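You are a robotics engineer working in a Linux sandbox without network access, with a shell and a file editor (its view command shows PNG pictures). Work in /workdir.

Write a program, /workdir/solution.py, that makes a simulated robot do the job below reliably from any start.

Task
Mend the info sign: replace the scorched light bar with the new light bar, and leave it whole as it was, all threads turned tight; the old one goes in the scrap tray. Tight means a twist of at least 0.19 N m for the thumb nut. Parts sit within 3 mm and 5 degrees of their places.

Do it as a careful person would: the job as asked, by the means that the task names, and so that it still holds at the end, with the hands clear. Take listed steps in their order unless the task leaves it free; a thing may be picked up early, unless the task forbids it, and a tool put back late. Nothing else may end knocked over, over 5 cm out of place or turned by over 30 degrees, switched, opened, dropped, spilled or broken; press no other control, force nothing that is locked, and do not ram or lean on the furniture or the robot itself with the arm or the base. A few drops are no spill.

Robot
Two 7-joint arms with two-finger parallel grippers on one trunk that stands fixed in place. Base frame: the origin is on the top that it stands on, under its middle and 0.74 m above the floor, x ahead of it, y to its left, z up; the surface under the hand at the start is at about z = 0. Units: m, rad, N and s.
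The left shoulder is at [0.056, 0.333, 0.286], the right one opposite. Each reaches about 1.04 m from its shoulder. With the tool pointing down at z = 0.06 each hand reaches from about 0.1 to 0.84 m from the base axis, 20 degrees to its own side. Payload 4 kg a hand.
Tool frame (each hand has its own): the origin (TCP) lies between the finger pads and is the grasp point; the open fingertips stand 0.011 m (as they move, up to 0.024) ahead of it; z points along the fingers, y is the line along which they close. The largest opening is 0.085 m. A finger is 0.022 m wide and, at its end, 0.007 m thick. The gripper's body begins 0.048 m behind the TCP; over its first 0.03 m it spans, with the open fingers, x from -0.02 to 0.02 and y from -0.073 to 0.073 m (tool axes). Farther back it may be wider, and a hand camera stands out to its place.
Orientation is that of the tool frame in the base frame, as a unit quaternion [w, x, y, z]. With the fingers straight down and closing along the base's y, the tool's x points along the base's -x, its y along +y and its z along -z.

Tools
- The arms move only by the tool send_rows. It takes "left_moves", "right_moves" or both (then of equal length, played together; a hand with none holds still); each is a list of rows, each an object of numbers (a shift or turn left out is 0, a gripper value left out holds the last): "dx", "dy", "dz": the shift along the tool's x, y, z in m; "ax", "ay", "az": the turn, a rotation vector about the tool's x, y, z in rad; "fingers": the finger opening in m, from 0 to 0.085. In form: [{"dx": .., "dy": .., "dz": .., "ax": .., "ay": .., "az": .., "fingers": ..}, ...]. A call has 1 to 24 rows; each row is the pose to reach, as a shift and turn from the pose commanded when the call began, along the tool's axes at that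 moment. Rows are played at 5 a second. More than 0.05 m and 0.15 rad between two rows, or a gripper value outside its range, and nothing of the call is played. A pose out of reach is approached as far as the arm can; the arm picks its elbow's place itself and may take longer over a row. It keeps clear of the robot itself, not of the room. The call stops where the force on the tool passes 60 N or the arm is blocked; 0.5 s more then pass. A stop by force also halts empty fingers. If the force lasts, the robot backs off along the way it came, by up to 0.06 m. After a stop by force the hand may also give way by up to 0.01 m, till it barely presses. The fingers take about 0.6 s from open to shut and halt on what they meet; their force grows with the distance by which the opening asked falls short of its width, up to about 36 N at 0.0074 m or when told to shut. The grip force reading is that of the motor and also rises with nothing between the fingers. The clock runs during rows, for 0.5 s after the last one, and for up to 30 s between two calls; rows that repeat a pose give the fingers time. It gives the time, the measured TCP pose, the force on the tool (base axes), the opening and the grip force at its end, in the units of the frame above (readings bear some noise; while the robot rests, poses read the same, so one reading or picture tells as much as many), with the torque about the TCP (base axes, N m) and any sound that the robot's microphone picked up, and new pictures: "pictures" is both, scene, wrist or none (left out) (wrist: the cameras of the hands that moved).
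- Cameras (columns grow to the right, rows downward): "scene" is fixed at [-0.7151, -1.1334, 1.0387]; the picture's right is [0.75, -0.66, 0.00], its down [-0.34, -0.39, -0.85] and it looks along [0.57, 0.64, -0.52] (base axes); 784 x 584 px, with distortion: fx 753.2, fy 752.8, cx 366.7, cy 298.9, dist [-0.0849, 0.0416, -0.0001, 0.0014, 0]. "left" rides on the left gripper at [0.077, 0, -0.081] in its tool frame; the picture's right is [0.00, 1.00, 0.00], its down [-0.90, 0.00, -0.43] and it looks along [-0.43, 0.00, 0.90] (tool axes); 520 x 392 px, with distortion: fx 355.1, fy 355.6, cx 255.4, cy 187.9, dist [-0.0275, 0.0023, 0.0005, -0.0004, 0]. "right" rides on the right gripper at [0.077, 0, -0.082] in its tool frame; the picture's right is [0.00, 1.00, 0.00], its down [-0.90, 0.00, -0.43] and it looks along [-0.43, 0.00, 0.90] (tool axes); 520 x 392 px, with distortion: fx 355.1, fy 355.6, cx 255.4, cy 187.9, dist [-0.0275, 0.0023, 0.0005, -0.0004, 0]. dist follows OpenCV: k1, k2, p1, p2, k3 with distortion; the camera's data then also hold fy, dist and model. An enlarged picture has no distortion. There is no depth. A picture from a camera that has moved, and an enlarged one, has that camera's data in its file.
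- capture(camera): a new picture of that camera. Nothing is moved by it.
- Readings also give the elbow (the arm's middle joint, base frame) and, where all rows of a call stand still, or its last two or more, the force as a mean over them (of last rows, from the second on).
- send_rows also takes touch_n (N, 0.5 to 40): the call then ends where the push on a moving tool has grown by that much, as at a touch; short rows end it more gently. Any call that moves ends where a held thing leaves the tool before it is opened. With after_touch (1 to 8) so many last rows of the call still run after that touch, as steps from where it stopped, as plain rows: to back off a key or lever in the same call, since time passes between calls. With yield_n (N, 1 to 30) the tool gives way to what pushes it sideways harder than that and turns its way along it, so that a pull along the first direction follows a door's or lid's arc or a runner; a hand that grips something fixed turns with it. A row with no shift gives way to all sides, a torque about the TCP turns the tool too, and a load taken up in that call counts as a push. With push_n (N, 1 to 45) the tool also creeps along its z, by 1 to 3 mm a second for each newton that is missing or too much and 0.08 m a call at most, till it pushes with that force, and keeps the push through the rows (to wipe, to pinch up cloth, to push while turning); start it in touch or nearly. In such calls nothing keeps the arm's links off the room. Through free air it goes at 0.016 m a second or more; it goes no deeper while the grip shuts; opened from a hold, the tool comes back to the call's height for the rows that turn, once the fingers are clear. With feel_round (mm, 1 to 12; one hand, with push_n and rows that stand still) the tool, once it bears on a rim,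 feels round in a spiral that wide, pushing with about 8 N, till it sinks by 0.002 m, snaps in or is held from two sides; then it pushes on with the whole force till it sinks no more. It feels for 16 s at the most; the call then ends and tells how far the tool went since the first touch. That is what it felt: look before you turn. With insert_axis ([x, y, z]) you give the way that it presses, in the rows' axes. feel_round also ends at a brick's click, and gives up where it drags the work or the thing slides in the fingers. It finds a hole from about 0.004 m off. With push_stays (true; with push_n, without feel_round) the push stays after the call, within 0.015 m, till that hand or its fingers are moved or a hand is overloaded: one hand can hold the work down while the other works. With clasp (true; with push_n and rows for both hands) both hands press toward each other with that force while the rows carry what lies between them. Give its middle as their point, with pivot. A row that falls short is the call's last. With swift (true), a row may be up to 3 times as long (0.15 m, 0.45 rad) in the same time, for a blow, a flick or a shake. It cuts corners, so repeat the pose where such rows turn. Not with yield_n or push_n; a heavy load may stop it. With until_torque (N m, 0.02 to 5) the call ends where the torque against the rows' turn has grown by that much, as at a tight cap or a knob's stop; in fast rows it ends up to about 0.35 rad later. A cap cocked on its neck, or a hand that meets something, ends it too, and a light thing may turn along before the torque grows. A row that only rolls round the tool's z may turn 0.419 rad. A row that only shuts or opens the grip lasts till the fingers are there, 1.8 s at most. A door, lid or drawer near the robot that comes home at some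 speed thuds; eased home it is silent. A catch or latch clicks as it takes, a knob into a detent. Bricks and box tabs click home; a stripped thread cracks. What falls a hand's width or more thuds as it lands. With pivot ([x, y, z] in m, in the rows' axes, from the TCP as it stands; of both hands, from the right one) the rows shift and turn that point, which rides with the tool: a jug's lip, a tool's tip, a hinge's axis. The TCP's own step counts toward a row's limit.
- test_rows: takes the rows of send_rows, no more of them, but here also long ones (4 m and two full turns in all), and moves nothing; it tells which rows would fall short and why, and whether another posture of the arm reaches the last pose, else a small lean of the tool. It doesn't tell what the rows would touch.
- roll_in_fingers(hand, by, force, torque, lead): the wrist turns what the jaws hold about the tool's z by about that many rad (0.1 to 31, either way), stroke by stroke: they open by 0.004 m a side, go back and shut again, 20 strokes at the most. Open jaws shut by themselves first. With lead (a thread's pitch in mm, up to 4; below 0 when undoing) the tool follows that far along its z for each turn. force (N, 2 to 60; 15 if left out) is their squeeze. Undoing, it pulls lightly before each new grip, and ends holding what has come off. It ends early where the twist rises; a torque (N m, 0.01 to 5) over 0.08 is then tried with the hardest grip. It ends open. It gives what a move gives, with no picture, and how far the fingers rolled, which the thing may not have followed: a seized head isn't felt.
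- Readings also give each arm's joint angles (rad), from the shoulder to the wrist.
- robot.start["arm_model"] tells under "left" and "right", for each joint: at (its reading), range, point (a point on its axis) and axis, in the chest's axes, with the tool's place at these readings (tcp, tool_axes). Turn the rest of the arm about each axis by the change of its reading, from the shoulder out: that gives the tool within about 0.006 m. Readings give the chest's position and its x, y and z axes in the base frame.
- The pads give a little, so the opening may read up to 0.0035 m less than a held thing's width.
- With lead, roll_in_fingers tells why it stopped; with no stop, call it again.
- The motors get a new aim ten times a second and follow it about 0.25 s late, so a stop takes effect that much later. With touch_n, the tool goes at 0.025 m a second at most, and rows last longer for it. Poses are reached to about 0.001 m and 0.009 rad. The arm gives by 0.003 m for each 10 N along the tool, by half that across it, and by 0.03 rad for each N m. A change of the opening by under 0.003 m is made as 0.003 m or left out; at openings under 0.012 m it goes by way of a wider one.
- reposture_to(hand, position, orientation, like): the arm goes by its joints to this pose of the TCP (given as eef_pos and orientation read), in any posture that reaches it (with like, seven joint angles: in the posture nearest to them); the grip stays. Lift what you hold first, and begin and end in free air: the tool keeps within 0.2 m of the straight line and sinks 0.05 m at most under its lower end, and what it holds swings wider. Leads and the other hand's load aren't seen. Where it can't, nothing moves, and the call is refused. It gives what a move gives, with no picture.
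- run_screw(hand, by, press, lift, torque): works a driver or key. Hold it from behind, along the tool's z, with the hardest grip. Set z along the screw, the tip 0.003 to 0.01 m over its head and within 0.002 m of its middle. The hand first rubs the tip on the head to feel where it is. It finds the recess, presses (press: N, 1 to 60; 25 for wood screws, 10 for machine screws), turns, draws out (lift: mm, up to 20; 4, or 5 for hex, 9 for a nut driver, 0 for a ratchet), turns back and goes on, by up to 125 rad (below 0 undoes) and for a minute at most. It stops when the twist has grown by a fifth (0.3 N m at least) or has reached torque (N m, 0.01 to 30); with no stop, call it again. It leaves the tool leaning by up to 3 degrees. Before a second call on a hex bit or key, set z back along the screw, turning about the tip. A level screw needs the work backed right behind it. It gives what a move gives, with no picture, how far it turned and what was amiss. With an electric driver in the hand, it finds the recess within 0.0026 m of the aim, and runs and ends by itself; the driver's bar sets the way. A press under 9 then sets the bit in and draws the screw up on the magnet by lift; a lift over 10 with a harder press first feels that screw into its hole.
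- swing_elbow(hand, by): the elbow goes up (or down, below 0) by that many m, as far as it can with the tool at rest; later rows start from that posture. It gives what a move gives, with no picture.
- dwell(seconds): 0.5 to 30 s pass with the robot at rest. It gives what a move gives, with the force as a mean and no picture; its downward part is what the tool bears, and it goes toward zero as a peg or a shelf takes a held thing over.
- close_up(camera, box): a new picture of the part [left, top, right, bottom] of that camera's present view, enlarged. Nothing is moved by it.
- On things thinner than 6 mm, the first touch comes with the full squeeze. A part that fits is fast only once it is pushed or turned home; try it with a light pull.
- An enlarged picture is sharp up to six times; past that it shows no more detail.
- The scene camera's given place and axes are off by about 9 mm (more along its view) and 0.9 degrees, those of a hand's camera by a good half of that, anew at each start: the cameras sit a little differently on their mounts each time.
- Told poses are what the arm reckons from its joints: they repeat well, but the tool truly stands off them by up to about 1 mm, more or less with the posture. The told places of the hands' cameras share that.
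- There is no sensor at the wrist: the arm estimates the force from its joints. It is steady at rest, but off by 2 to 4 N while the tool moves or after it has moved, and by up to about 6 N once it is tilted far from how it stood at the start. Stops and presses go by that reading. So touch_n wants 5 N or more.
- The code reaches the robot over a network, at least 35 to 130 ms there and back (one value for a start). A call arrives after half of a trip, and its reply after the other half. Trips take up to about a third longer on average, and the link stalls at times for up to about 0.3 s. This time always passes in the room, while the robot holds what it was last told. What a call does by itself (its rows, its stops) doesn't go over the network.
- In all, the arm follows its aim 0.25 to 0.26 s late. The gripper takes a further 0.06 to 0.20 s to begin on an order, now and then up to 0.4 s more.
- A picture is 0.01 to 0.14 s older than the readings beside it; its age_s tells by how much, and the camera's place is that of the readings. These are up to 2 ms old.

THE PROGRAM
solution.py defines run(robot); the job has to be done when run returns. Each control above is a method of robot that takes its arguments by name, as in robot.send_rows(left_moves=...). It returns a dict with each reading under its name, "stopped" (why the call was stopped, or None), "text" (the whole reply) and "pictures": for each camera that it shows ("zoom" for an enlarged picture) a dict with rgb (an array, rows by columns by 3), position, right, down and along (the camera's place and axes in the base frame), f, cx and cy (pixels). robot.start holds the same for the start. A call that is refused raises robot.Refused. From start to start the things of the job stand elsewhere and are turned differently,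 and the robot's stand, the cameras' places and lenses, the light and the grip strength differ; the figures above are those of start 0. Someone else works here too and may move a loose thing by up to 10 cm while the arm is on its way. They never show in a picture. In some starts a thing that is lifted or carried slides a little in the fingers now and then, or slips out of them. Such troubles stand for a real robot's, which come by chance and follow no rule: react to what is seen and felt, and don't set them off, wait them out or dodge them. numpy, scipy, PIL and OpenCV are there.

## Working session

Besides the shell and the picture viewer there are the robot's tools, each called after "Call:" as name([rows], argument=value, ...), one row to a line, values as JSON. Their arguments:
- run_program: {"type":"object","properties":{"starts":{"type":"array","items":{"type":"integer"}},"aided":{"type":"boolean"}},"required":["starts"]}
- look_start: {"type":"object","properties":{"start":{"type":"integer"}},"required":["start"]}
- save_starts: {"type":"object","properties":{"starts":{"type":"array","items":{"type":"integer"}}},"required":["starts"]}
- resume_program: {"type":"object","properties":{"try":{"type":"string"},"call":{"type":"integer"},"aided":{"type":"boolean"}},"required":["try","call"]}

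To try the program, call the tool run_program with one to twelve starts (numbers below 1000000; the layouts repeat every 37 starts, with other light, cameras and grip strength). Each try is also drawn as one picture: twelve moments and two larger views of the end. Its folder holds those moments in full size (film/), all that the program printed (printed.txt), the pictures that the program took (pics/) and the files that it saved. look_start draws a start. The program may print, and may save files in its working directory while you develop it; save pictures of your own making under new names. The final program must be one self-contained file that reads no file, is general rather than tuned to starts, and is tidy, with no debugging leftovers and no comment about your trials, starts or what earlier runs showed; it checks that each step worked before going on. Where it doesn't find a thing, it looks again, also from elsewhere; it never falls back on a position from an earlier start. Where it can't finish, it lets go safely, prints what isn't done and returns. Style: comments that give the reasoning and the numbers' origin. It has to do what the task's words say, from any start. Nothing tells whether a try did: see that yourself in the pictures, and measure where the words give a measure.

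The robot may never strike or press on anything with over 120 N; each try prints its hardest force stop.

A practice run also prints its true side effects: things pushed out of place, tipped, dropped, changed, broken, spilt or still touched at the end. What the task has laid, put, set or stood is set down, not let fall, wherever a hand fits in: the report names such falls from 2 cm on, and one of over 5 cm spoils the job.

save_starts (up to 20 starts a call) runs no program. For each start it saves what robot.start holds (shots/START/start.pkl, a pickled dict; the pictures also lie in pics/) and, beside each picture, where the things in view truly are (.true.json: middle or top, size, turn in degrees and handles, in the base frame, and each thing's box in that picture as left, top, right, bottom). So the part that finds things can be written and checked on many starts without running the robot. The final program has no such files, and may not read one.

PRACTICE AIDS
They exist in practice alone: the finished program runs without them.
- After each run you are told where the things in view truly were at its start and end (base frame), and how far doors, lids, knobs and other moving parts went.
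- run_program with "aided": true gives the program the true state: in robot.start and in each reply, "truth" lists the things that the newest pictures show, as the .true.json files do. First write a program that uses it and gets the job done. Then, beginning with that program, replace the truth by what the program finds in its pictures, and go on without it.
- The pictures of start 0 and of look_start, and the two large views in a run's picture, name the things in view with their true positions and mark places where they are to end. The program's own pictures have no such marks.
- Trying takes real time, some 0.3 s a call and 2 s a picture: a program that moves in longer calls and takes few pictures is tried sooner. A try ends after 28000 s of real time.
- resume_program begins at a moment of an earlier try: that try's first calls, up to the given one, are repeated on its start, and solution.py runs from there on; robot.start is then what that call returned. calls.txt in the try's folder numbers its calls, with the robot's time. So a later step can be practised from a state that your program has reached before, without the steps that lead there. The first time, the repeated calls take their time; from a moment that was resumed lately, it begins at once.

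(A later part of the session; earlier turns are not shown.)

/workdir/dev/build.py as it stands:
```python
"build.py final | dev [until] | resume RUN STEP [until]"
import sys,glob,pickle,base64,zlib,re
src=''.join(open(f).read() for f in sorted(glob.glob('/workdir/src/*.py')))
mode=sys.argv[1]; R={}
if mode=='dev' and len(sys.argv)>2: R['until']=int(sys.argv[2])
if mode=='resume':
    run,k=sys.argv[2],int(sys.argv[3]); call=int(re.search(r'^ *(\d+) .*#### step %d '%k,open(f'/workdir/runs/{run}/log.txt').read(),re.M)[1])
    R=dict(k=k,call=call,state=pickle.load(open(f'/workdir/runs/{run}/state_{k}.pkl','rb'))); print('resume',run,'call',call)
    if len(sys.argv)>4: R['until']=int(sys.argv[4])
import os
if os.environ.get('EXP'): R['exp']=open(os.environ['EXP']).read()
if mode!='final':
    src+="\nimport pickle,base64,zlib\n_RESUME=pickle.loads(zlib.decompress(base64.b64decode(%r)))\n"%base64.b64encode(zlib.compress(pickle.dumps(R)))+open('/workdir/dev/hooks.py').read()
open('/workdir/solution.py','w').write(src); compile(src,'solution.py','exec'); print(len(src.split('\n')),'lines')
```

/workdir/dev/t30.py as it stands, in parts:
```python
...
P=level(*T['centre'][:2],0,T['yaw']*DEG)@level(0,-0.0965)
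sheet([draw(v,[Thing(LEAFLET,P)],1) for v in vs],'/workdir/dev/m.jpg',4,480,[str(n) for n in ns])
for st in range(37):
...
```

```bash
cd /workdir; grep -v "^ *[0-9]* *[0-9.]*  *[LR] \(repo\|swin\)" runs/056_start63/log.txt | grep -E "==|TROUBLE|until_torque|twist_borne =|####|recognise" | sed -e 's/ q \[[^]]*\]//' | cut -c1-210 | head -120
```

```text
 330    0.0 #### step 14 cpu 1
 330    0.0 == screw_on thumb nut
 330    0.0 == plan_strokes thumb nut
 330    0.0 == start_thread left thumb nut  
 330    0.0 == choose thumb nut    
 330    0.0 == close_in left thumb nut 
 337  701.3 == lift left thumb nut
 338  702.5 == lower left  sign
 351  727.9 == is_loose left
 355  731.4 == run_down left thumb nut  
 357  743.1     L send 10x{'az': 4.0, 'dz': 0.0006} {'until_torque': 0.4} -> (348.8 -171.2 82.9 | -0.12 -0.11 2.75) F [-1.6 -0.5  0.1] Tz -0.2 w 0.0244  
 359  752.1     L send 10x{'az': 4.0, 'dz': 0.0006} {'until_torque': 0.4} -> (348.4 -171.6 82.4 | -0.11 0.12 2.75) F [-0.2 -1.3  0.7] Tz 0.15 w 0.0248  
 361  760.7     L send 10x{'az': 4.0, 'dz': 0.0006} {'until_torque': 0.4} -> (349.0 -171.3 81.8 | -0.23 0.12 3.09) F [-2.1  0.   0.8] Tz -0.03 w 0.0248  
 363  769.5     L send 10x{'az': 4.0, 'dz': 0.0006} {'until_torque': 0.4} -> (348.4 -171.1 81.4 | -0.12 -0.11 2.98) F [-2.3 -2.  -0.6] Tz -0.12 w 0.0244  
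 365  778.5     L send 10x{'az': 4.0, 'dz': 0.0006} {'until_torque': 0.4} -> (348.9 -171.3 80.3 | -0.11 0.12 3.32) F [-1.2 -1.1  0.8] Tz 0.09 w 0.0248  
 367  789.7     L send 10x{'az': 4.0, 'dz': 0.0006} {'until_torque': 0.4} -> (349.1 -171.3 79.8 | -0.11 0.00 2.98) F [-1.8  0.2 -0.7] Tz 0.06 w 0.0244  
 369  801.0     L send 10x{'az': 4.0, 'dz': 0.0006} {'until_torque': 0.4} -> (349.0 -171.3 79.4 | -0.12 -0.34 2.98) F [-1.4 -0.9  0.8] Tz -0.08 w 0.0248  
 371  810.5     L send 10x{'az': 4.0, 'dz': 0.0006} {'until_torque': 0.4} -> (348.4 -171.3 78.8 | -0.12 -0.11 2.86) F [-3.  -2.8  1.8] Tz -0.04 w 0.0248  
 373  820.2     L send 23x{'az': 2.3, 'dz': 0.0001} {'until_torque': 0.4} -> (348.7 -171.2 78.2 | -0.05 0.10 127.69) F [-0.4 -1.1  0.5] Tz -0.26 w 0.024 STOP stopped in row 19 (left hand): the torque grew by th
 373  820.2 == twist_borne left thumb nut 
 387  833.4    twist_borne = 0.61
 387  833.4 TROUBLE provoked after twist
 390  836.4 == find thumb nut
 400  863.1 == identify thumb nut   
 408  883.4 recognise_nut (347.6 -171.0 45.2 | -0.00 -0.00 -0.00) tilt 0 z-axis [-0.  0.  1.] s0.99 n110 TRUE [ 348. -171.] z45 y39.0 t0
 408  883.4 == screw_on thumb nut
 408  883.4 == plan_strokes thumb nut
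 408  883.4 == close_in left thumb nut 
 418  907.6 == run_down left thumb nut  
 420  910.3     L send 23x{'az': 2.3, 'dz': 0.0002} {'until_torque': 0.4} -> (348.6 -171.7 79.1 | 0.10 -0.05 -129.07) F [ 0.2 -1.   1.5] Tz -0.22 w 0.0244 STOP stopped in row 2 (left hand): the torque grew by t
 420  910.3 == twist_borne left thumb nut 
 434  921.8    twist_borne = 0.4675
 434  921.8 == let_go left 
 440  925.7 #### step 15 cpu 4
 440  925.7 == screw_on thumb nut
 440  925.7 == plan_strokes thumb nut
 440  925.7 == start_thread left thumb nut  
 440  925.7 == choose thumb nut    
 440  925.7 == close_in left thumb nut 
 448  941.1 == lift left thumb nut
 449  942.4 == lower left  sign
 462  969.1 == is_loose left
 466  972.8 == run_down left thumb nut  
 468  983.0     L send 10x{'az': 4.0, 'dz': 0.0006} {'until_torque': 0.4} -> (488.7 82.0 83.7 | -0.36 -0.01 32.88) F [-0.5 -2.4  0.1] Tz -0.07 w 0.0248  
 470  991.7     L send 10x{'az': 4.0, 'dz': 0.0006} {'until_torque': 0.4} -> (488.3 82.7 82.3 | -0.08 0.14 33.10) F [-2.5 -2.6 -0.4] Tz 0.04 w 0.0248  
 472 1000.4     L send 10x{'az': 4.0, 'dz': 0.0006} {'until_torque': 0.4} -> (488.1 82.9 81.9 | -0.06 -0.22 32.74) F [-1.5 -0.9 -1.2] Tz 0.04 w 0.0244  
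 474 1010.0     L send 10x{'az': 4.0, 'dz': 0.0006} {'until_torque': 0.4} -> (488.4 83.2 80.9 | -0.07 -0.22 33.61) F [-1.2 -0.5  0.6] Tz -0.09 w 0.0248  
 474 1010.0 TROUBLE provoked half way
 477 1013.1 == find thumb nut
 484 1028.4 == identify thumb nut   
 498 1062.4 recognise_nut (487.4 84.2 48.0 | 0.00 0.00 -0.00) tilt 0 z-axis [ 0. -0.  1.] s0.97 n110 TRUE [488.  83.] z48 y61.0 t0
 498 1062.4 == screw_on thumb nut
 498 1062.4 == plan_strokes thumb nut
 498 1062.4 == unscrew thumb nut
 498 1062.4 == plan_strokes thumb nut
 498 1062.4 == close_in left thumb nut 
 514 1110.1 == is_loose left
 518 1120.3 == is_loose left
 519 1121.3 == lift left thumb nut
 520 1122.5 == park_load left
 520 1122.5 == put_down left 
 520 1122.5 == lower left  
 527 1137.7 == let_go left 
 533 1142.0 == start_thread left thumb nut  
 533 1142.0 == choose thumb nut    
 533 1142.0 == close_in left thumb nut 
 540 1153.9 == lift left thumb nut
 541 1155.1 == lower left  sign
 554 1182.0 == is_loose left
 558 1185.4 == run_down left thumb nut  
 560 1195.0     L send 10x{'az': 4.0, 'dz': 0.0006} {'until_torque': 0.4} -> (486.6 84.1 82.9 | -0.25 -0.05 32.88) F [-3.5 -3.1  1.1] Tz 0.15 w 0.0248  
 562 1203.3     L send 10x{'az': 4.0, 'dz': 0.0006} {'until_torque': 0.4} -> (487.1 84.4 82.7 | -0.18 -0.19 33.24) F [-2.3  0.7  0.6] Tz -0.06 w 0.024  
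 564 1213.4     L send 10x{'az': 4.0, 'dz': 0.0006} {'until_torque': 0.4} -> (487.1 84.7 82.6 | -0.22 0.07 33.10) F [-2.4 -1.1  3.7] Tz -0.11 w 0.0248  
 566 1222.0     L send 10x{'az': 4.0, 'dz': 0.0006} {'until_torque': 0.4} -> (487.3 84.5 82.1 | -0.11 0.03 33.10) F [-1.1 -0.5  1.1] Tz 0.1 w 0.0248  
 568 1230.5     L send 10x{'az': 4.0, 'dz': 0.0006} {'until_torque': 0.4} -> (486.8 84.7 80.7 | -0.21 -0.30 32.77) F [-1.3 -1.8 -1. ] Tz -0.02 w 0.0244  
 570 1239.3     L send 10x{'az': 4.0, 'dz': 0.0006} {'until_torque': 0.4} -> (486.4 84.4 80.6 | -0.32 -0.26 33.46) F [-2.3  0.4  1.7] Tz -0.08 w 0.0248  
 572 1249.1     L send 10x{'az': 4.0, 'dz': 0.0006} {'until_torque': 0.4} -> (487.2 84.8 80.2 | -0.18 -0.19 33.10) F [-2.6  0.8  1.4] Tz -0.08 w 0.0244  
 574 1257.8     L send 10x{'az': 4.0, 'dz': 0.0006} {'until_torque': 0.4} -> (487.3 84.9 79.4 | -0.06 -0.22 32.88) F [-2.3  1.   1.4] Tz 0.08 w 0.0244  
 576 1268.5     L send 23x{'az': 2.3, 'dz': 0.0004} {'until_torque': 0.4} -> (487.4 84.1 79.6 | 0.02 0.26 136.93) F [-1.1  0.1 -0.2] Tz -0.09 w 0.024 STOP stopped in row 23 (left hand): the torque grew by the a
 576 1268.5 == twist_borne left thumb nut 
 590 1282.0    twist_borne = 0.77
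 590 1282.0 == let_go left 
 596 1286.1 #### step 16 cpu 8
 596 1286.1 == withdraw
```

```bash
cd /workdir; python dev/build.py final; python -m pyflakes solution.py 2>&1 | head; awk 'length>115' solution.py | wc -l; sed -n 1,40p solution.py
```

```text
1880 lines
python3.13: No module named pyflakes
0
"""Mends the info sign: swaps its scorched light bar for the new one.

The order of work is the leaflet's: both thumb nuts off, frame off, face out, scorched bar into the
scrap tray, new bar in, face and frame back, both nuts tight.

Each thing has a model of its edges. A search over a map of the bench finds it roughly in the hand
cameras' pictures, and a fit of the edges then gives its pose to about half a millimetre; the closed
sign serves to calibrate the cameras. A part is looked at just before it is gripped, in the fingers,
and after it is let go.

Whatever goes otherwise than planned raises Trouble. The hands are then emptied, what was lost is
searched for and set upright, and the step is tried again.
"""

import functools
import itertools

import cv2
import numpy as np
from scipy.spatial.transform import Rotation

MM = 0.001
DEG = np.pi / 180
UP = np.array([0.0, 0.0, 1.0])


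# ---------------------------------------------------------------- geometry
# A pose is a 4 x 4 matrix; lengths are in m, in the base frame unless said otherwise.

def motion(shift=(0, 0, 0), turn=(0, 0, 0)):
    """The pose that a shift and a rotation vector lead to."""
    pose = np.eye(4)
    pose[:3, :3] = cv2.Rodrigues(np.array(turn, float))[0]
    pose[:3, 3] = shift
    return pose


def level(x, y, z=0.0, yaw=0.0):
    """A pose that is turned round the vertical only."""
    return motion((x, y, z), (0, 0, yaw))
```

Call:
run_program(starts=[115,116,117,119,122,147,111,112,113,120,124,127], aided=false)

```text
start 115: the program ran to its end; ended at 996 s after 478 calls; force stops 0; side effects: none; picture: runs/057_start115/film.png
truly, at the start (base frame, m): sign housing middle [0.271, -0.049, 0.027], turned -111.0 degrees; new light bar middle [0.167, -0.421, 0.008], turned 78.0 degrees; sign face middle [0.271, -0.049, 0.047], turned -111.0 degrees; sign frame middle [0.271, -0.049, 0.047], turned -111.0 degrees; thumb nut middle [0.324, 0.086, 0.053], turned -111.0 degrees; thumb nut middle [0.218, -0.184, 0.053], turned -111.0 degrees; scrap top [0.384, -0.421, 0.004], turned -128.0 degrees; scrap tray middle [0.384, -0.421, 0.014], turned -128.0 degrees; repair leaflet middle [0.667, -0.158, 0.133], turned -74.0 degrees
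truly, at the end (base frame, m): sign housing middle [0.272, -0.047, 0.027], turned -111.0 degrees; sign face middle [0.272, -0.047, 0.047], turned -111.0 degrees; sign frame middle [0.272, -0.047, 0.047], turned -111.0 degrees; thumb nut middle [0.325, 0.088, 0.053], turned -86.0 degrees; thumb nut middle [0.219, -0.182, 0.053], turned -68.0 degrees; scorched light bar middle [0.383, -0.42, 0.012], turned -128.0 degrees; scrap top [0.384, -0.421, 0.004], turned -128.0 degrees
The sign is mended.

start 116: the program ran to its end; ended at 1111 s after 529 calls; force stops 0; side effects: none; picture: runs/057_start116/film.png
truly, at the start (base frame, m): sign housing middle [0.305, 0.221, 0.027], turned -34.0 degrees; new light bar middle [0.113, -0.143, 0.008], turned 148.0 degrees; sign face middle [0.305, 0.221, 0.047], turned -34.0 degrees; sign frame middle [0.305, 0.221, 0.047], turned -34.0 degrees; thumb nut middle [0.185, 0.303, 0.053], turned -34.0 degrees; thumb nut middle [0.425, 0.14, 0.053], turned -34.0 degrees; scrap top [0.394, -0.181, 0.004], turned -172.0 degrees; repair leaflet middle [0.684, 0.028, 0.133], turned -101.0 degrees; scrap tray middle [0.394, -0.181, 0.014], turned -172.0 degrees
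truly, at the end (base frame, m): sign housing middle [0.324, 0.221, 0.027], turned -33.0 degrees; sign face middle [0.323, 0.221, 0.047], turned -33.0 degrees; sign frame middle [0.324, 0.221, 0.047], turned -33.0 degrees; thumb nut middle [0.203, 0.3, 0.053], turned -8.0 degrees; thumb nut middle [0.445, 0.141, 0.053], turned 88.0 degrees; scorched light bar middle [0.395, -0.181, 0.012], turned 8.0 degrees; scrap top [0.394, -0.181, 0.004], turned -172.0 degrees
Setback: the right arm fell short of its aim.
Setback: the right arm fell short of its aim.
The sign is mended.

start 117: the program ran to its end; ended at 1027 s after 485 calls; force stops 0; side effects: none; picture: runs/057_start117/film.png
truly, at the start (base frame, m): sign housing middle [0.245, -0.045, 0.027], turned -27.0 degrees; new light bar middle [0.333, -0.324, 0.008], turned 9.0 degrees; sign face middle [0.245, -0.045, 0.047], turned -27.0 degrees; sign frame middle [0.245, -0.045, 0.047], turned -27.0 degrees; thumb nut middle [0.116, 0.02, 0.053], turned -27.0 degrees; thumb nut middle [0.375, -0.11, 0.053], turned -27.0 degrees; scrap top [0.232, -0.548, 0.004], turned -13.0 degrees; repair leaflet middle [0.569, -0.245, 0.133], turned -89.0 degrees; scrap tray middle [0.232, -0.548, 0.014], turned -13.0 degrees
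truly, at the end (base frame, m): sign housing middle [0.257, -0.031, 0.027], turned -26.0 degrees; sign face middle [0.257, -0.032, 0.047], turned -26.0 degrees; sign frame middle [0.257, -0.031, 0.047], turned -26.0 degrees; thumb nut middle [0.127, 0.033, 0.053], turned 6.0 degrees; thumb nut middle [0.387, -0.096, 0.053], turned -46.0 degrees; scorched light bar middle [0.233, -0.548, 0.012], turned -13.0 degrees; scrap top [0.232, -0.548, 0.004], turned -13.0 degrees
Setback: the left arm fell short of its aim.
Setback: the left arm fell short of its aim.
Setback: the sign isn't where it was.
The sign is mended.

start 119: the program ran to its end; ended at 1215 s after 576 calls; force stops 0; side effects: none; picture: runs/057_start119/film.png
truly, at the start (base frame, m): sign housing middle [0.259, -0.134, 0.027], turned -87.0 degrees; new light bar middle [0.227, -0.647, 0.008], turned 66.0 degrees; sign face middle [0.259, -0.134, 0.047], turned -87.0 degrees; sign frame middle [0.259, -0.134, 0.047], turned -87.0 degrees; thumb nut middle [0.252, 0.011, 0.053], turned -87.0 degrees; thumb nut middle [0.267, -0.278, 0.053], turned -87.0 degrees; scrap top [0.35, -0.591, 0.004], turned -86.0 degrees; scrap tray middle [0.35, -0.591, 0.014], turned -86.0 degrees; repair leaflet middle [0.622, -0.246, 0.133], turned -72.0 degrees
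truly, at the end (base frame, m): sign housing middle [0.261, -0.133, 0.027], turned -87.0 degrees; sign face middle [0.26, -0.132, 0.047], turned -87.0 degrees; sign frame middle [0.26, -0.133, 0.047], turned -87.0 degrees; thumb nut middle [0.254, 0.012, 0.053], turned 31.0 degrees; thumb nut middle [0.267, -0.277, 0.053], turned -25.0 degrees; scorched light bar middle [0.351, -0.591, 0.012], turned -86.0 degrees; scrap top [0.35, -0.591, 0.004], turned -86.0 degrees
Setback: the thumb nut slipped out of the fingers.
Setback: the thumb nut slipped out of the fingers.
The sign is mended.

start 122: the program ran to its end; ended at 1046 s after 485 calls; force stops 0; side effects: none; picture: runs/057_start122/film.png
truly, at the start (base frame, m): sign housing middle [0.473, -0.125, 0.027], turned 71.0 degrees; new light bar middle [0.746, -0.097, 0.008], turned 103.0 degrees; sign face middle [0.473, -0.125, 0.047], turned 71.0 degrees; sign frame middle [0.473, -0.125, 0.047], turned 71.0 degrees; thumb nut middle [0.425, -0.262, 0.053], turned 71.0 degrees; thumb nut middle [0.522, 0.011, 0.053], turned 71.0 degrees; scrap top [0.763, 0.089, 0.004], turned -168.0 degrees; repair leaflet middle [0.699, 0.322, 0.133], turned -2.0 degrees
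truly, at the end (base frame, m): sign housing middle [0.474, -0.125, 0.027], turned 70.0 degrees; sign face middle [0.474, -0.125, 0.047], turned 70.0 degrees; sign frame middle [0.474, -0.125, 0.047], turned 70.0 degrees; thumb nut middle [0.425, -0.262, 0.053], turned 153.0 degrees; thumb nut middle [0.522, 0.011, 0.053], turned -79.0 degrees; scorched light bar middle [0.763, 0.089, 0.012], turned 12.0 degrees; scrap top [0.763, 0.089, 0.004], turned -168.0 degrees
The sign is mended.

start 147: the program ran to its end; ended at 1014 s after 473 calls; force stops 0; side effects: none; picture: runs/057_start147/film.png
truly, at the start (base frame, m): sign housing middle [0.31, 0.27, 0.027], turned -121.0 degrees; new light bar middle [0.204, -0.228, 0.008], turned 177.0 degrees; sign face middle [0.31, 0.27, 0.047], turned -121.0 degrees; sign frame middle [0.31, 0.27, 0.047], turned -121.0 degrees; thumb nut middle [0.385, 0.394, 0.053], turned -121.0 degrees; thumb nut middle [0.235, 0.146, 0.053], turned -121.0 degrees; scrap top [0.359, -0.067, 0.004], turned -36.0 degrees; scrap tray middle [0.359, -0.067, 0.014], turned -36.0 degrees; repair leaflet middle [0.706, 0.112, 0.133], turned -88.0 degrees
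truly, at the end (base frame, m): sign housing middle [0.309, 0.271, 0.027], turned -121.0 degrees; sign face middle [0.309, 0.271, 0.047], turned -121.0 degrees; sign frame middle [0.309, 0.271, 0.047], turned -121.0 degrees; thumb nut middle [0.383, 0.396, 0.053], turned 98.0 degrees; thumb nut middle [0.235, 0.147, 0.053], turned 32.0 degrees; scorched light bar middle [0.36, -0.067, 0.012], turned 143.0 degrees; scrap top [0.359, -0.067, 0.004], turned -36.0 degrees
The sign is mended.

start 111: the program ran to its end; ended at 1618 s after 768 calls; force stops 0; side effects: none; picture: runs/057_start111/film.png
truly, at the start (base frame, m): sign housing middle [0.325, 0.187, 0.027], turned -32.0 degrees; new light bar middle [0.279, -0.077, 0.008], turned -74.0 degrees; sign face middle [0.325, 0.187, 0.047], turned -32.0 degrees; sign frame middle [0.325, 0.187, 0.047], turned -32.0 degrees; thumb nut middle [0.202, 0.265, 0.053], turned -32.0 degrees; thumb nut middle [0.447, 0.109, 0.053], turned -32.0 degrees; repair leaflet middle [0.66, -0.216, 0.133], turned -104.0 degrees
truly, at the end (base frame, m): sign housing middle [0.324, 0.187, 0.027], turned -33.0 degrees; sign face middle [0.324, 0.187, 0.047], turned -33.0 degrees; sign frame middle [0.323, 0.186, 0.047], turned -33.0 degrees; thumb nut middle [0.202, 0.266, 0.053], turned 36.0 degrees; thumb nut middle [0.445, 0.108, 0.053], turned 18.0 degrees; scorched light bar middle [0.349, -0.392, 0.012], turned -173.0 degrees; scrap top [0.348, -0.393, 0.004], turned 7.0 degrees
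Setback: the thumb nut slipped out of the fingers.
Setback: the fingers didn't close on the thumb nut.
Setback: the thumb nut slipped out of the fingers.
The sign is mended.

start 112: the program ran to its end; ended at 1041 s after 477 calls; force stops 0; side effects: none; picture: runs/057_start112/film.png
truly, at the start (base frame, m): sign housing middle [0.369, 0.125, 0.027], turned -85.0 degrees; new light bar middle [0.122, -0.199, 0.008], turned 11.0 degrees; sign face middle [0.369, 0.125, 0.047], turned -85.0 degrees; sign frame middle [0.369, 0.125, 0.047], turned -85.0 degrees; thumb nut middle [0.355, 0.269, 0.053], turned -85.0 degrees; thumb nut middle [0.382, -0.019, 0.053], turned -85.0 degrees; scrap top [0.407, -0.222, 0.004], turned 108.0 degrees; scrap tray middle [0.407, -0.222, 0.014], turned 108.0 degrees; repair leaflet middle [0.674, 0.01, 0.133], turned -76.0 degrees
truly, at the end (base frame, m): sign housing middle [0.367, 0.125, 0.027], turned -85.0 degrees; sign face middle [0.367, 0.125, 0.047], turned -85.0 degrees; sign frame middle [0.367, 0.124, 0.047], turned -85.0 degrees; thumb nut middle [0.379, -0.02, 0.053], turned 89.0 degrees; scorched light bar middle [0.408, -0.222, 0.012], turned -71.0 degrees; scrap top [0.407, -0.222, 0.004], turned 108.0 degrees
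The sign is mended.

start 113: the program ran to its end; ended at 1065 s after 486 calls; force stops 0; side effects: none; picture: runs/057_start113/film.png
truly, at the start (base frame, m): sign housing middle [0.34, 0.006, 0.027], turned -83.0 degrees; new light bar middle [0.095, -0.218, 0.008], turned 13.0 degrees; sign face middle [0.34, 0.006, 0.047], turned -83.0 degrees; sign frame middle [0.34, 0.006, 0.047], turned -83.0 degrees; thumb nut middle [0.322, 0.15, 0.053], turned -83.0 degrees; thumb nut middle [0.357, -0.138, 0.053], turned -83.0 degrees; scrap top [0.253, -0.471, 0.004], turned 15.0 degrees; repair leaflet middle [0.607, -0.051, 0.133], turned -84.0 degrees; scrap tray middle [0.253, -0.471, 0.014], turned 15.0 degrees
truly, at the end (base frame, m): sign housing middle [0.34, 0.006, 0.027], turned -84.0 degrees; sign face middle [0.34, 0.007, 0.047], turned -83.0 degrees; sign frame middle [0.34, 0.006, 0.047], turned -84.0 degrees; thumb nut middle [0.323, 0.15, 0.053], turned -113.0 degrees; thumb nut middle [0.356, -0.138, 0.053], turned -11.0 degrees; scorched light bar middle [0.255, -0.471, 0.012], turned -165.0 degrees; scrap top [0.253, -0.471, 0.004], turned 15.0 degrees
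The sign is mended.

start 120: the program ran to its end; ended at 1227 s after 562 calls; force stops 0; side effects: none; picture: runs/057_start120/film.png
truly, at the start (base frame, m): sign housing middle [0.342, 0.19, 0.027], turned -25.0 degrees; new light bar middle [0.232, -0.197, 0.008], turned 117.0 degrees; sign face middle [0.342, 0.19, 0.047], turned -25.0 degrees; sign frame middle [0.342, 0.19, 0.047], turned -25.0 degrees; thumb nut middle [0.211, 0.253, 0.053], turned -25.0 degrees; thumb nut middle [0.473, 0.128, 0.053], turned -25.0 degrees; scrap top [0.456, -0.216, 0.004], turned 148.0 degrees; scrap tray middle [0.456, -0.216, 0.014], turned 148.0 degrees; repair leaflet middle [0.727, 0.14, 0.133], turned -92.0 degrees
truly, at the end (base frame, m): sign housing middle [0.341, 0.19, 0.027], turned -25.0 degrees; sign face middle [0.342, 0.19, 0.047], turned -25.0 degrees; sign frame middle [0.342, 0.19, 0.047], turned -25.0 degrees; thumb nut middle [0.21, 0.251, 0.053], turned -128.0 degrees; thumb nut middle [0.473, 0.129, 0.053], turned 115.0 degrees; scorched light bar middle [0.455, -0.215, 0.012], turned -33.0 degrees; scrap top [0.456, -0.216, 0.004], turned 148.0 degrees
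Setback: the thumb nut slipped out of the fingers.
Setback: the thumb nut isn't where it was.
The sign is mended.

start 124: the program ran to its end; ended at 1148 s after 561 calls; force stops 0; side effects: none; picture: runs/057_start124/film.png
truly, at the start (base frame, m): sign housing middle [0.296, 0.168, 0.027], turned -126.0 degrees; new light bar middle [0.197, -0.233, 0.008], turned 104.0 degrees; sign face middle [0.296, 0.168, 0.047], turned -126.0 degrees; sign frame middle [0.296, 0.168, 0.047], turned -126.0 degrees; thumb nut middle [0.382, 0.285, 0.053], turned -126.0 degrees; thumb nut middle [0.211, 0.051, 0.053], turned -126.0 degrees; scrap top [0.354, -0.24, 0.004], turned -122.0 degrees; scrap tray middle [0.354, -0.24, 0.014], turned -122.0 degrees; repair leaflet middle [0.68, -0.029, 0.133], turned -76.0 degrees
truly, at the end (base frame, m): sign housing middle [0.294, 0.165, 0.027], turned -126.0 degrees; sign face middle [0.294, 0.166, 0.047], turned -126.0 degrees; sign frame middle [0.295, 0.166, 0.047], turned -126.0 degrees; thumb nut middle [0.38, 0.282, 0.053], turned -98.0 degrees; thumb nut middle [0.208, 0.049, 0.053], turned 123.0 degrees; scorched light bar middle [0.355, -0.24, 0.012], turned -122.0 degrees; scrap top [0.354, -0.24, 0.004], turned -122.0 degrees
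Setback: the new bar isn't where it was.
Setback: the new bar is out of the left hand's reach.
Setback: the frame slipped out of the fingers.
The sign is mended.

start 127: the program ran to its end; ended at 971 s after 463 calls; force stops 0; side effects: none; picture: runs/057_start127/film.png
truly, at the start (base frame, m): sign housing middle [0.352, 0.152, 0.027], turned -102.0 degrees; new light bar middle [0.265, -0.278, 0.008], turned -114.0 degrees; sign face middle [0.352, 0.152, 0.047], turned -102.0 degrees; sign frame middle [0.352, 0.152, 0.047], turned -102.0 degrees; thumb nut middle [0.382, 0.294, 0.053], turned -102.0 degrees; thumb nut middle [0.322, 0.01, 0.053], turned -102.0 degrees; scrap top [0.428, -0.283, 0.004], turned -103.0 degrees; scrap tray middle [0.428, -0.283, 0.014], turned -103.0 degrees; repair leaflet middle [0.678, 0.01, 0.133], turned -91.0 degrees
truly, at the end (base frame, m): sign housing middle [0.35, 0.151, 0.027], turned -101.0 degrees; sign face middle [0.35, 0.151, 0.047], turned -102.0 degrees; sign frame middle [0.351, 0.151, 0.047], turned -101.0 degrees; thumb nut middle [0.379, 0.293, 0.053], turned 59.0 degrees; thumb nut middle [0.321, 0.009, 0.053], turned -145.0 degrees; scorched light bar middle [0.429, -0.282, 0.012], turned -102.0 degrees; scrap top [0.428, -0.283, 0.004], turned -103.0 degrees
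The sign is mended.
```

```bash
cd /workdir; ls runs/057_start116 runs/057_start116/film; head -c 1500 runs/057_start116/calls.txt; wc runs/057_start116/calls.txt; ls runs/057_start116/pics | tail -5
```

```text
runs/057_start116:
calls.txt
film
film.png
pics
printed.txt
solution.py

runs/057_start116/film:
00_0s.png
01_37s.png
02_79s.png
03_134s.png
04_197s.png
05_273s.png
06_378s.png
07_527s.png
08_688s.png
09_846s.png
10_989s.png
11_1111s.png
1 1.2 s send_rows
2 4.2 s reposture_to
3 7.1 s reposture_to
4 8.1 s send_rows
5 9.8 s swing_elbow
6 12.8 s reposture_to
7 12.9 s capture
8 18.3 s reposture_to
9 18.4 s capture
10 23.8 s reposture_to
11 24.0 s capture
12 29.3 s reposture_to
13 29.4 s capture
14 33.3 s reposture_to
15 36.7 s reposture_to
16 36.9 s capture
17 42.2 s reposture_to
18 42.3 s capture
19 47.7 s reposture_to
20 47.8 s capture
21 53.2 s reposture_to
22 53.3 s capture
23 65.8 s reposture_to
24 72.7 s reposture_to
25 72.8 s capture
26 78.8 s reposture_to
27 84.7 s reposture_to
28 84.8 s capture
29 90.2 s reposture_to
30 95.4 s reposture_to
31 95.5 s capture
32 100.5 s reposture_to
33 105.6 s reposture_to
34 105.7 s capture
35 109.1 s reposture_to
36 109.2 s capture
37 113.2 s reposture_to
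38 116.8 s reposture_to
39 117.7 s swing_elbow
40 120.4 s reposture_to
41 123.0 s reposture_to
42 123.2 s capture
43 128.5 s reposture_to
44 128.6 s capture
45 134.0 s reposture_to
46 134.1 s capture
47 138.9 s reposture_to
48 143.6 s reposture_to
49 143.8 s capture
50 147.2 s reposture_to
51 147.3 s capture
52 153.9 s reposture_to
53 154.0 s capture
54 162.9 s reposture_to
55 163.1 s capture
56 166.9 s reposture_to
57 170.4 s reposture_to
58 173.0 s reposture_to
59 175.5 s reposture_to
60 175.7 s capture
61 180.8 s reposture_to
62 183.4 s reposture_to
63 186.4 s reposture_to
64 189.3 s reposture_to
65 192.2 s reposture_to
66 192.4 s capture
67 197.1 s reposture_to
68 201.6 s reposture_to
69 202.9 s reposture_to
70 203.  529  2116 11695 runs/057_start116/calls.txt
525_right.png
580_right.json
580_right.png
583_right.json
583_right.png
```

View /workdir/runs/057_start112/film.png

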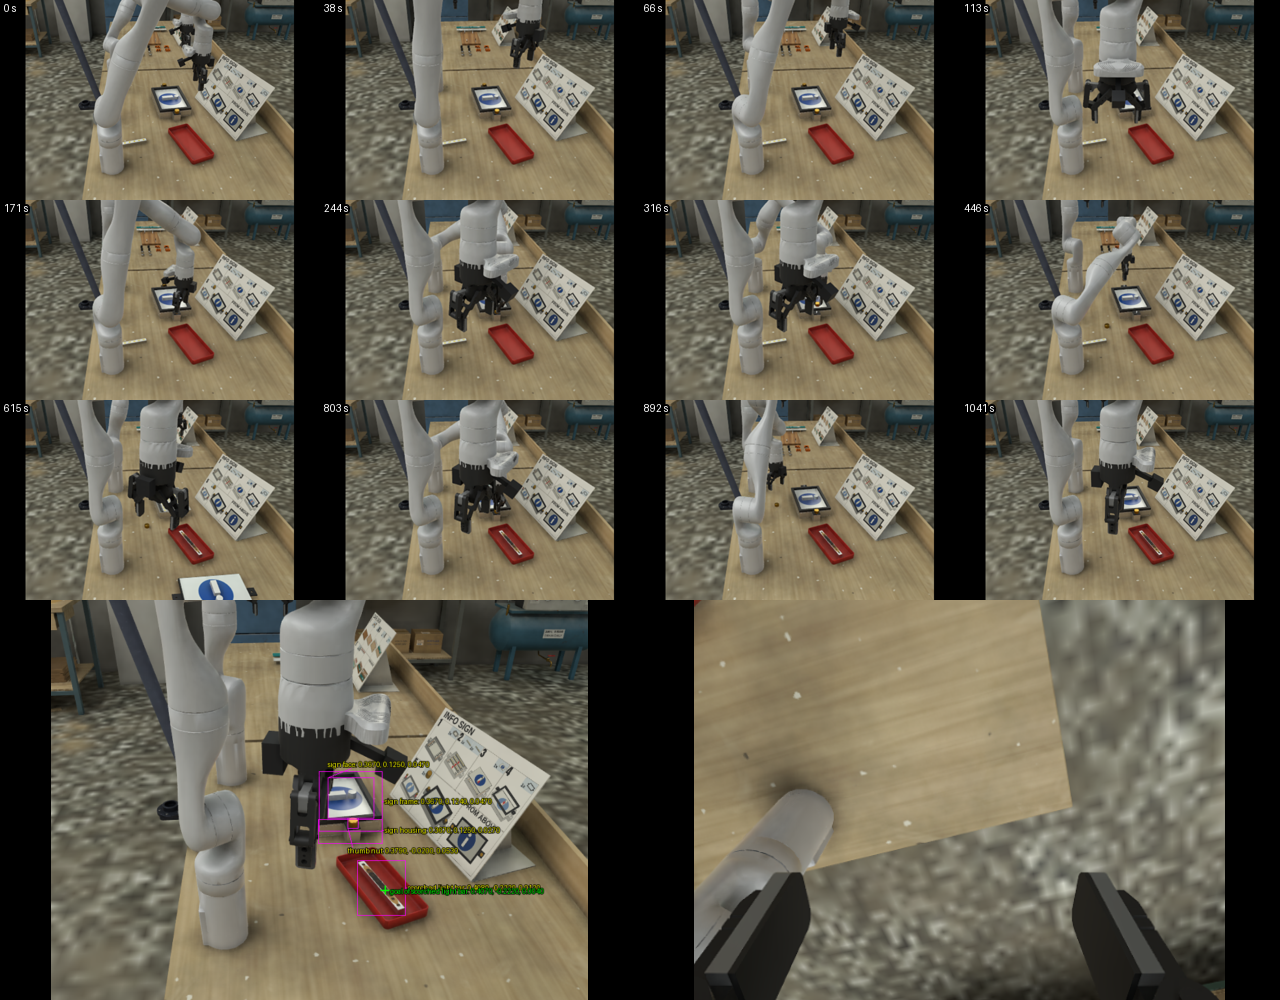

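```bash
cd /workdir; cat > dev/ends.py <<'EOF'
"ends.py RUNGLOB: per run, the last pictures of each nut and the open sign with its new bar -> dev/m.jpg"
import sys,glob,json,re,numpy as np,cv2,os
rows=[]
for d in sorted(glob.glob('/workdir/runs/'+sys.argv[1])):
    fs=sorted(glob.glob(d+'/pics/*_left.png')+glob.glob(d+'/pics/*_right.png'),key=lambda f:int(os.path.basename(f).split('_')[0]))
    ns=[int(os.path.basename(f).split('_')[0]) for f in fs]
    ends=[i-1 for i in range(1,len(ns)) if ns[i]-ns[i-1]>38]   # picture before a long spell of strokes
    after=[i+2 for i in ends][-2:]
    ims=[cv2.imread(f) for f in fs]
    # the open sign: most yellow diode pixels
    def yel(im):
        h=cv2.cvtColor(im,cv2.COLOR_BGR2HSV); m=((h[...,0]>20)&(h[...,0]<35)&(h[...,1]>70)&(h[...,2]>150)).astype(np.uint8)
        n,_,st,_=cv2.connectedComponentsWithStats(m); return int(((st[1:,4]>25)&(st[1:,4]<500)).sum())
    lo=ends[1] if len(ends)>3 else 0
    k=max(range(lo,ends[-2]),key=lambda i:(min(yel(ims[i]),24),i))
    row=[]
    for i in [k]+after:
        im=cv2.resize(ims[min(i,len(ims)-1)],(300,226),interpolation=cv2.INTER_AREA); cv2.putText(im,'%s #%d'%(d.split('start')[-1],ns[min(i,len(ns)-1)]),(4,16),0,.55,(0,0,255),2); row.append(im)
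    rows.append(np.hstack(row))
if len(rows)%2: rows.append(0*rows[0])
cv2.imwrite('/workdir/dev/m.jpg',np.vstack([np.hstack(rows[i:i+2]) for i in range(0,len(rows),2)]),[1,88])
EOF
python dev/ends.py '057_*'; python dev/build.py dev
```

```text
2016 lines
```

View /workdir/dev/m.jpg

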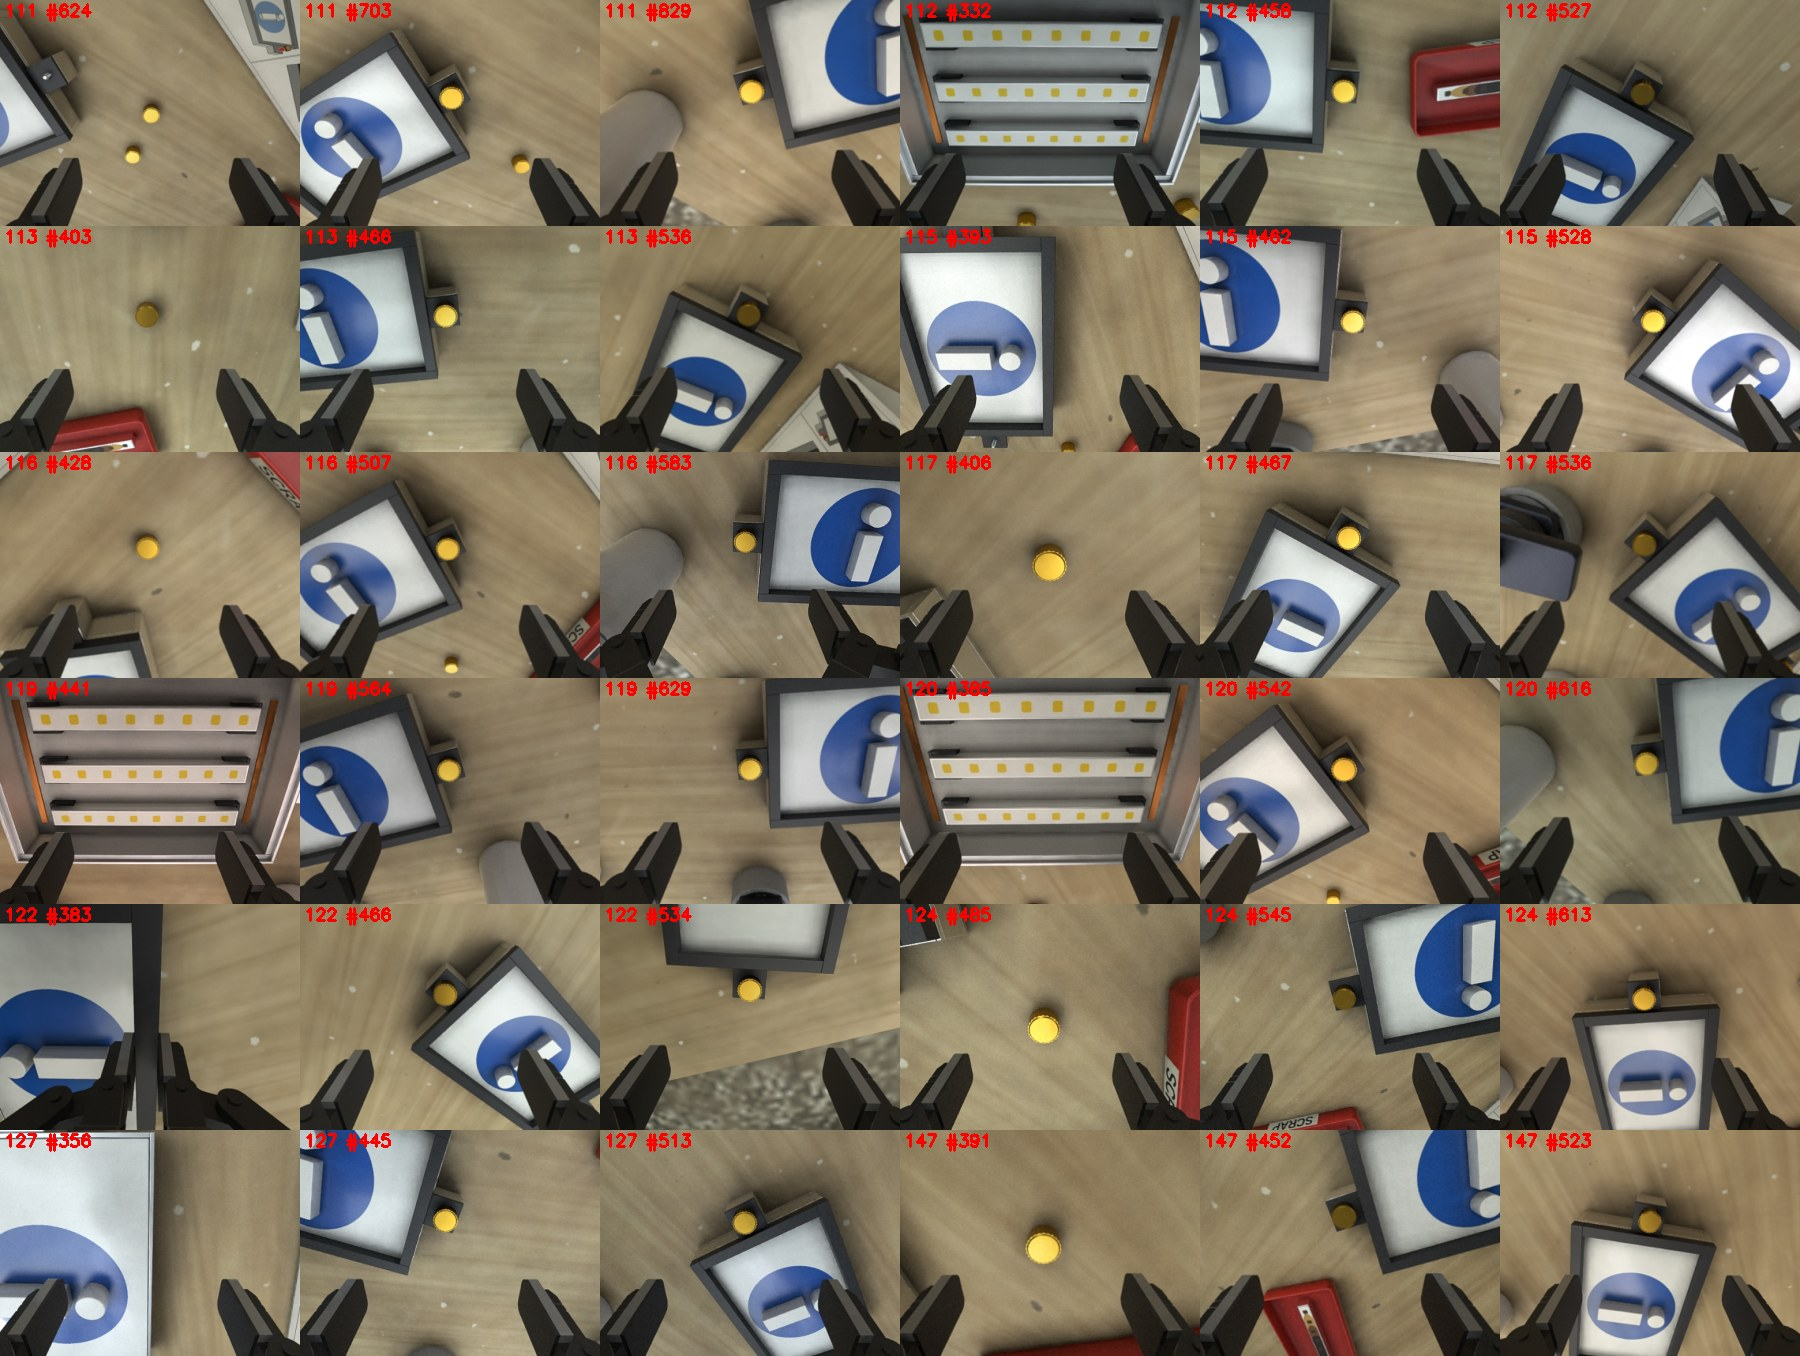

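Call:
run_program(starts=[116,117,111,124], aided=true)

```text
start 116: the program ran to its end; ended at 1300 s after 625 calls; force stops 0; side effects: none; picture: runs/058_start116/film.png
truly, at the start (base frame, m): sign housing middle [0.305, 0.221, 0.027], turned -34.0 degrees; new light bar middle [0.113, -0.143, 0.008], turned 148.0 degrees; sign face middle [0.305, 0.221, 0.047], turned -34.0 degrees; sign frame middle [0.305, 0.221, 0.047], turned -34.0 degrees; thumb nut middle [0.185, 0.303, 0.053], turned -34.0 degrees; thumb nut middle [0.425, 0.14, 0.053], turned -34.0 degrees; scrap top [0.394, -0.181, 0.004], turned -172.0 degrees; repair leaflet middle [0.684, 0.028, 0.133], turned -101.0 degrees; scrap tray middle [0.394, -0.181, 0.014], turned -172.0 degrees
truly, at the end (base frame, m): sign housing middle [0.325, 0.224, 0.027], turned -32.0 degrees; sign face middle [0.326, 0.224, 0.047], turned -32.0 degrees; sign frame middle [0.325, 0.225, 0.047], turned -32.0 degrees; thumb nut middle [0.202, 0.301, 0.053], turned -160.0 degrees; thumb nut middle [0.448, 0.148, 0.053], turned 111.0 degrees; scorched light bar middle [0.396, -0.181, 0.012], turned 8.0 degrees; scrap top [0.394, -0.181, 0.004], turned -172.0 degrees
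Setback: the right arm fell short of its aim.
Setback: the right arm fell short of its aim.
Setback: the face doesn't sit in its seat.
Setback: the face doesn't sit in its seat.
Setback: the thumb nut isn't where it was.
The sign is mended.

start 117: the program ran to its end; ended at 1122 s after 530 calls; force stops 0; side effects: none; picture: runs/058_start117/film.png
truly, at the start (base frame, m): sign housing middle [0.245, -0.045, 0.027], turned -27.0 degrees; new light bar middle [0.333, -0.324, 0.008], turned 9.0 degrees; sign face middle [0.245, -0.045, 0.047], turned -27.0 degrees; sign frame middle [0.245, -0.045, 0.047], turned -27.0 degrees; thumb nut middle [0.116, 0.02, 0.053], turned -27.0 degrees; thumb nut middle [0.375, -0.11, 0.053], turned -27.0 degrees; scrap top [0.232, -0.548, 0.004], turned -13.0 degrees; repair leaflet middle [0.569, -0.245, 0.133], turned -89.0 degrees; scrap tray middle [0.232, -0.548, 0.014], turned -13.0 degrees
truly, at the end (base frame, m): sign housing middle [0.257, -0.029, 0.027], turned -26.0 degrees; sign face middle [0.257, -0.03, 0.047], turned -26.0 degrees; sign frame middle [0.257, -0.03, 0.047], turned -26.0 degrees; thumb nut middle [0.127, 0.035, 0.053], turned -121.0 degrees; thumb nut middle [0.386, -0.094, 0.053], turned -47.0 degrees; scorched light bar middle [0.234, -0.548, 0.012], turned -13.0 degrees; scrap top [0.232, -0.548, 0.004], turned -13.0 degrees
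Setback: the left arm fell short of its aim.
Setback: the left arm fell short of its aim.
Setback: the sign isn't where it was.
Setback: the new bar isn't where it was.
The sign is mended.

start 111: the program ran to its end; ended at 990 s after 483 calls; force stops 0; side effects: none; picture: runs/058_start111/film.png
truly, at the start (base frame, m): sign housing middle [0.325, 0.187, 0.027], turned -32.0 degrees; new light bar middle [0.279, -0.077, 0.008], turned -74.0 degrees; sign face middle [0.325, 0.187, 0.047], turned -32.0 degrees; sign frame middle [0.325, 0.187, 0.047], turned -32.0 degrees; thumb nut middle [0.202, 0.265, 0.053], turned -32.0 degrees; thumb nut middle [0.447, 0.109, 0.053], turned -32.0 degrees; repair leaflet middle [0.66, -0.216, 0.133], turned -104.0 degrees
truly, at the end (base frame, m): sign housing middle [0.323, 0.186, 0.027], turned -33.0 degrees; sign face middle [0.323, 0.186, 0.047], turned -33.0 degrees; sign frame middle [0.323, 0.186, 0.047], turned -33.0 degrees; thumb nut middle [0.202, 0.266, 0.053], turned 31.0 degrees; thumb nut middle [0.445, 0.107, 0.053], turned 106.0 degrees; scorched light bar middle [0.349, -0.394, 0.012], turned -173.0 degrees; scrap top [0.348, -0.393, 0.004], turned 7.0 degrees
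The sign is mended.

start 124: the program ran to its end; ended at 1022 s after 497 calls; force stops 0; side effects: none; picture: runs/058_start124/film.png
truly, at the start (base frame, m): sign housing middle [0.296, 0.168, 0.027], turned -126.0 degrees; new light bar middle [0.197, -0.233, 0.008], turned 104.0 degrees; sign face middle [0.296, 0.168, 0.047], turned -126.0 degrees; sign frame middle [0.296, 0.168, 0.047], turned -126.0 degrees; thumb nut middle [0.382, 0.285, 0.053], turned -126.0 degrees; thumb nut middle [0.211, 0.051, 0.053], turned -126.0 degrees; scrap top [0.354, -0.24, 0.004], turned -122.0 degrees; scrap tray middle [0.354, -0.24, 0.014], turned -122.0 degrees; repair leaflet middle [0.68, -0.029, 0.133], turned -76.0 degrees
truly, at the end (base frame, m): sign housing middle [0.294, 0.167, 0.027], turned -126.0 degrees; sign face middle [0.294, 0.167, 0.047], turned -126.0 degrees; sign frame middle [0.295, 0.167, 0.047], turned -126.0 degrees; thumb nut middle [0.38, 0.284, 0.053], turned 65.0 degrees; thumb nut middle [0.208, 0.05, 0.053], turned 37.0 degrees; scorched light bar middle [0.354, -0.24, 0.012], turned -122.0 degrees; scrap top [0.354, -0.24, 0.004], turned -122.0 degrees
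The sign is mended.
```

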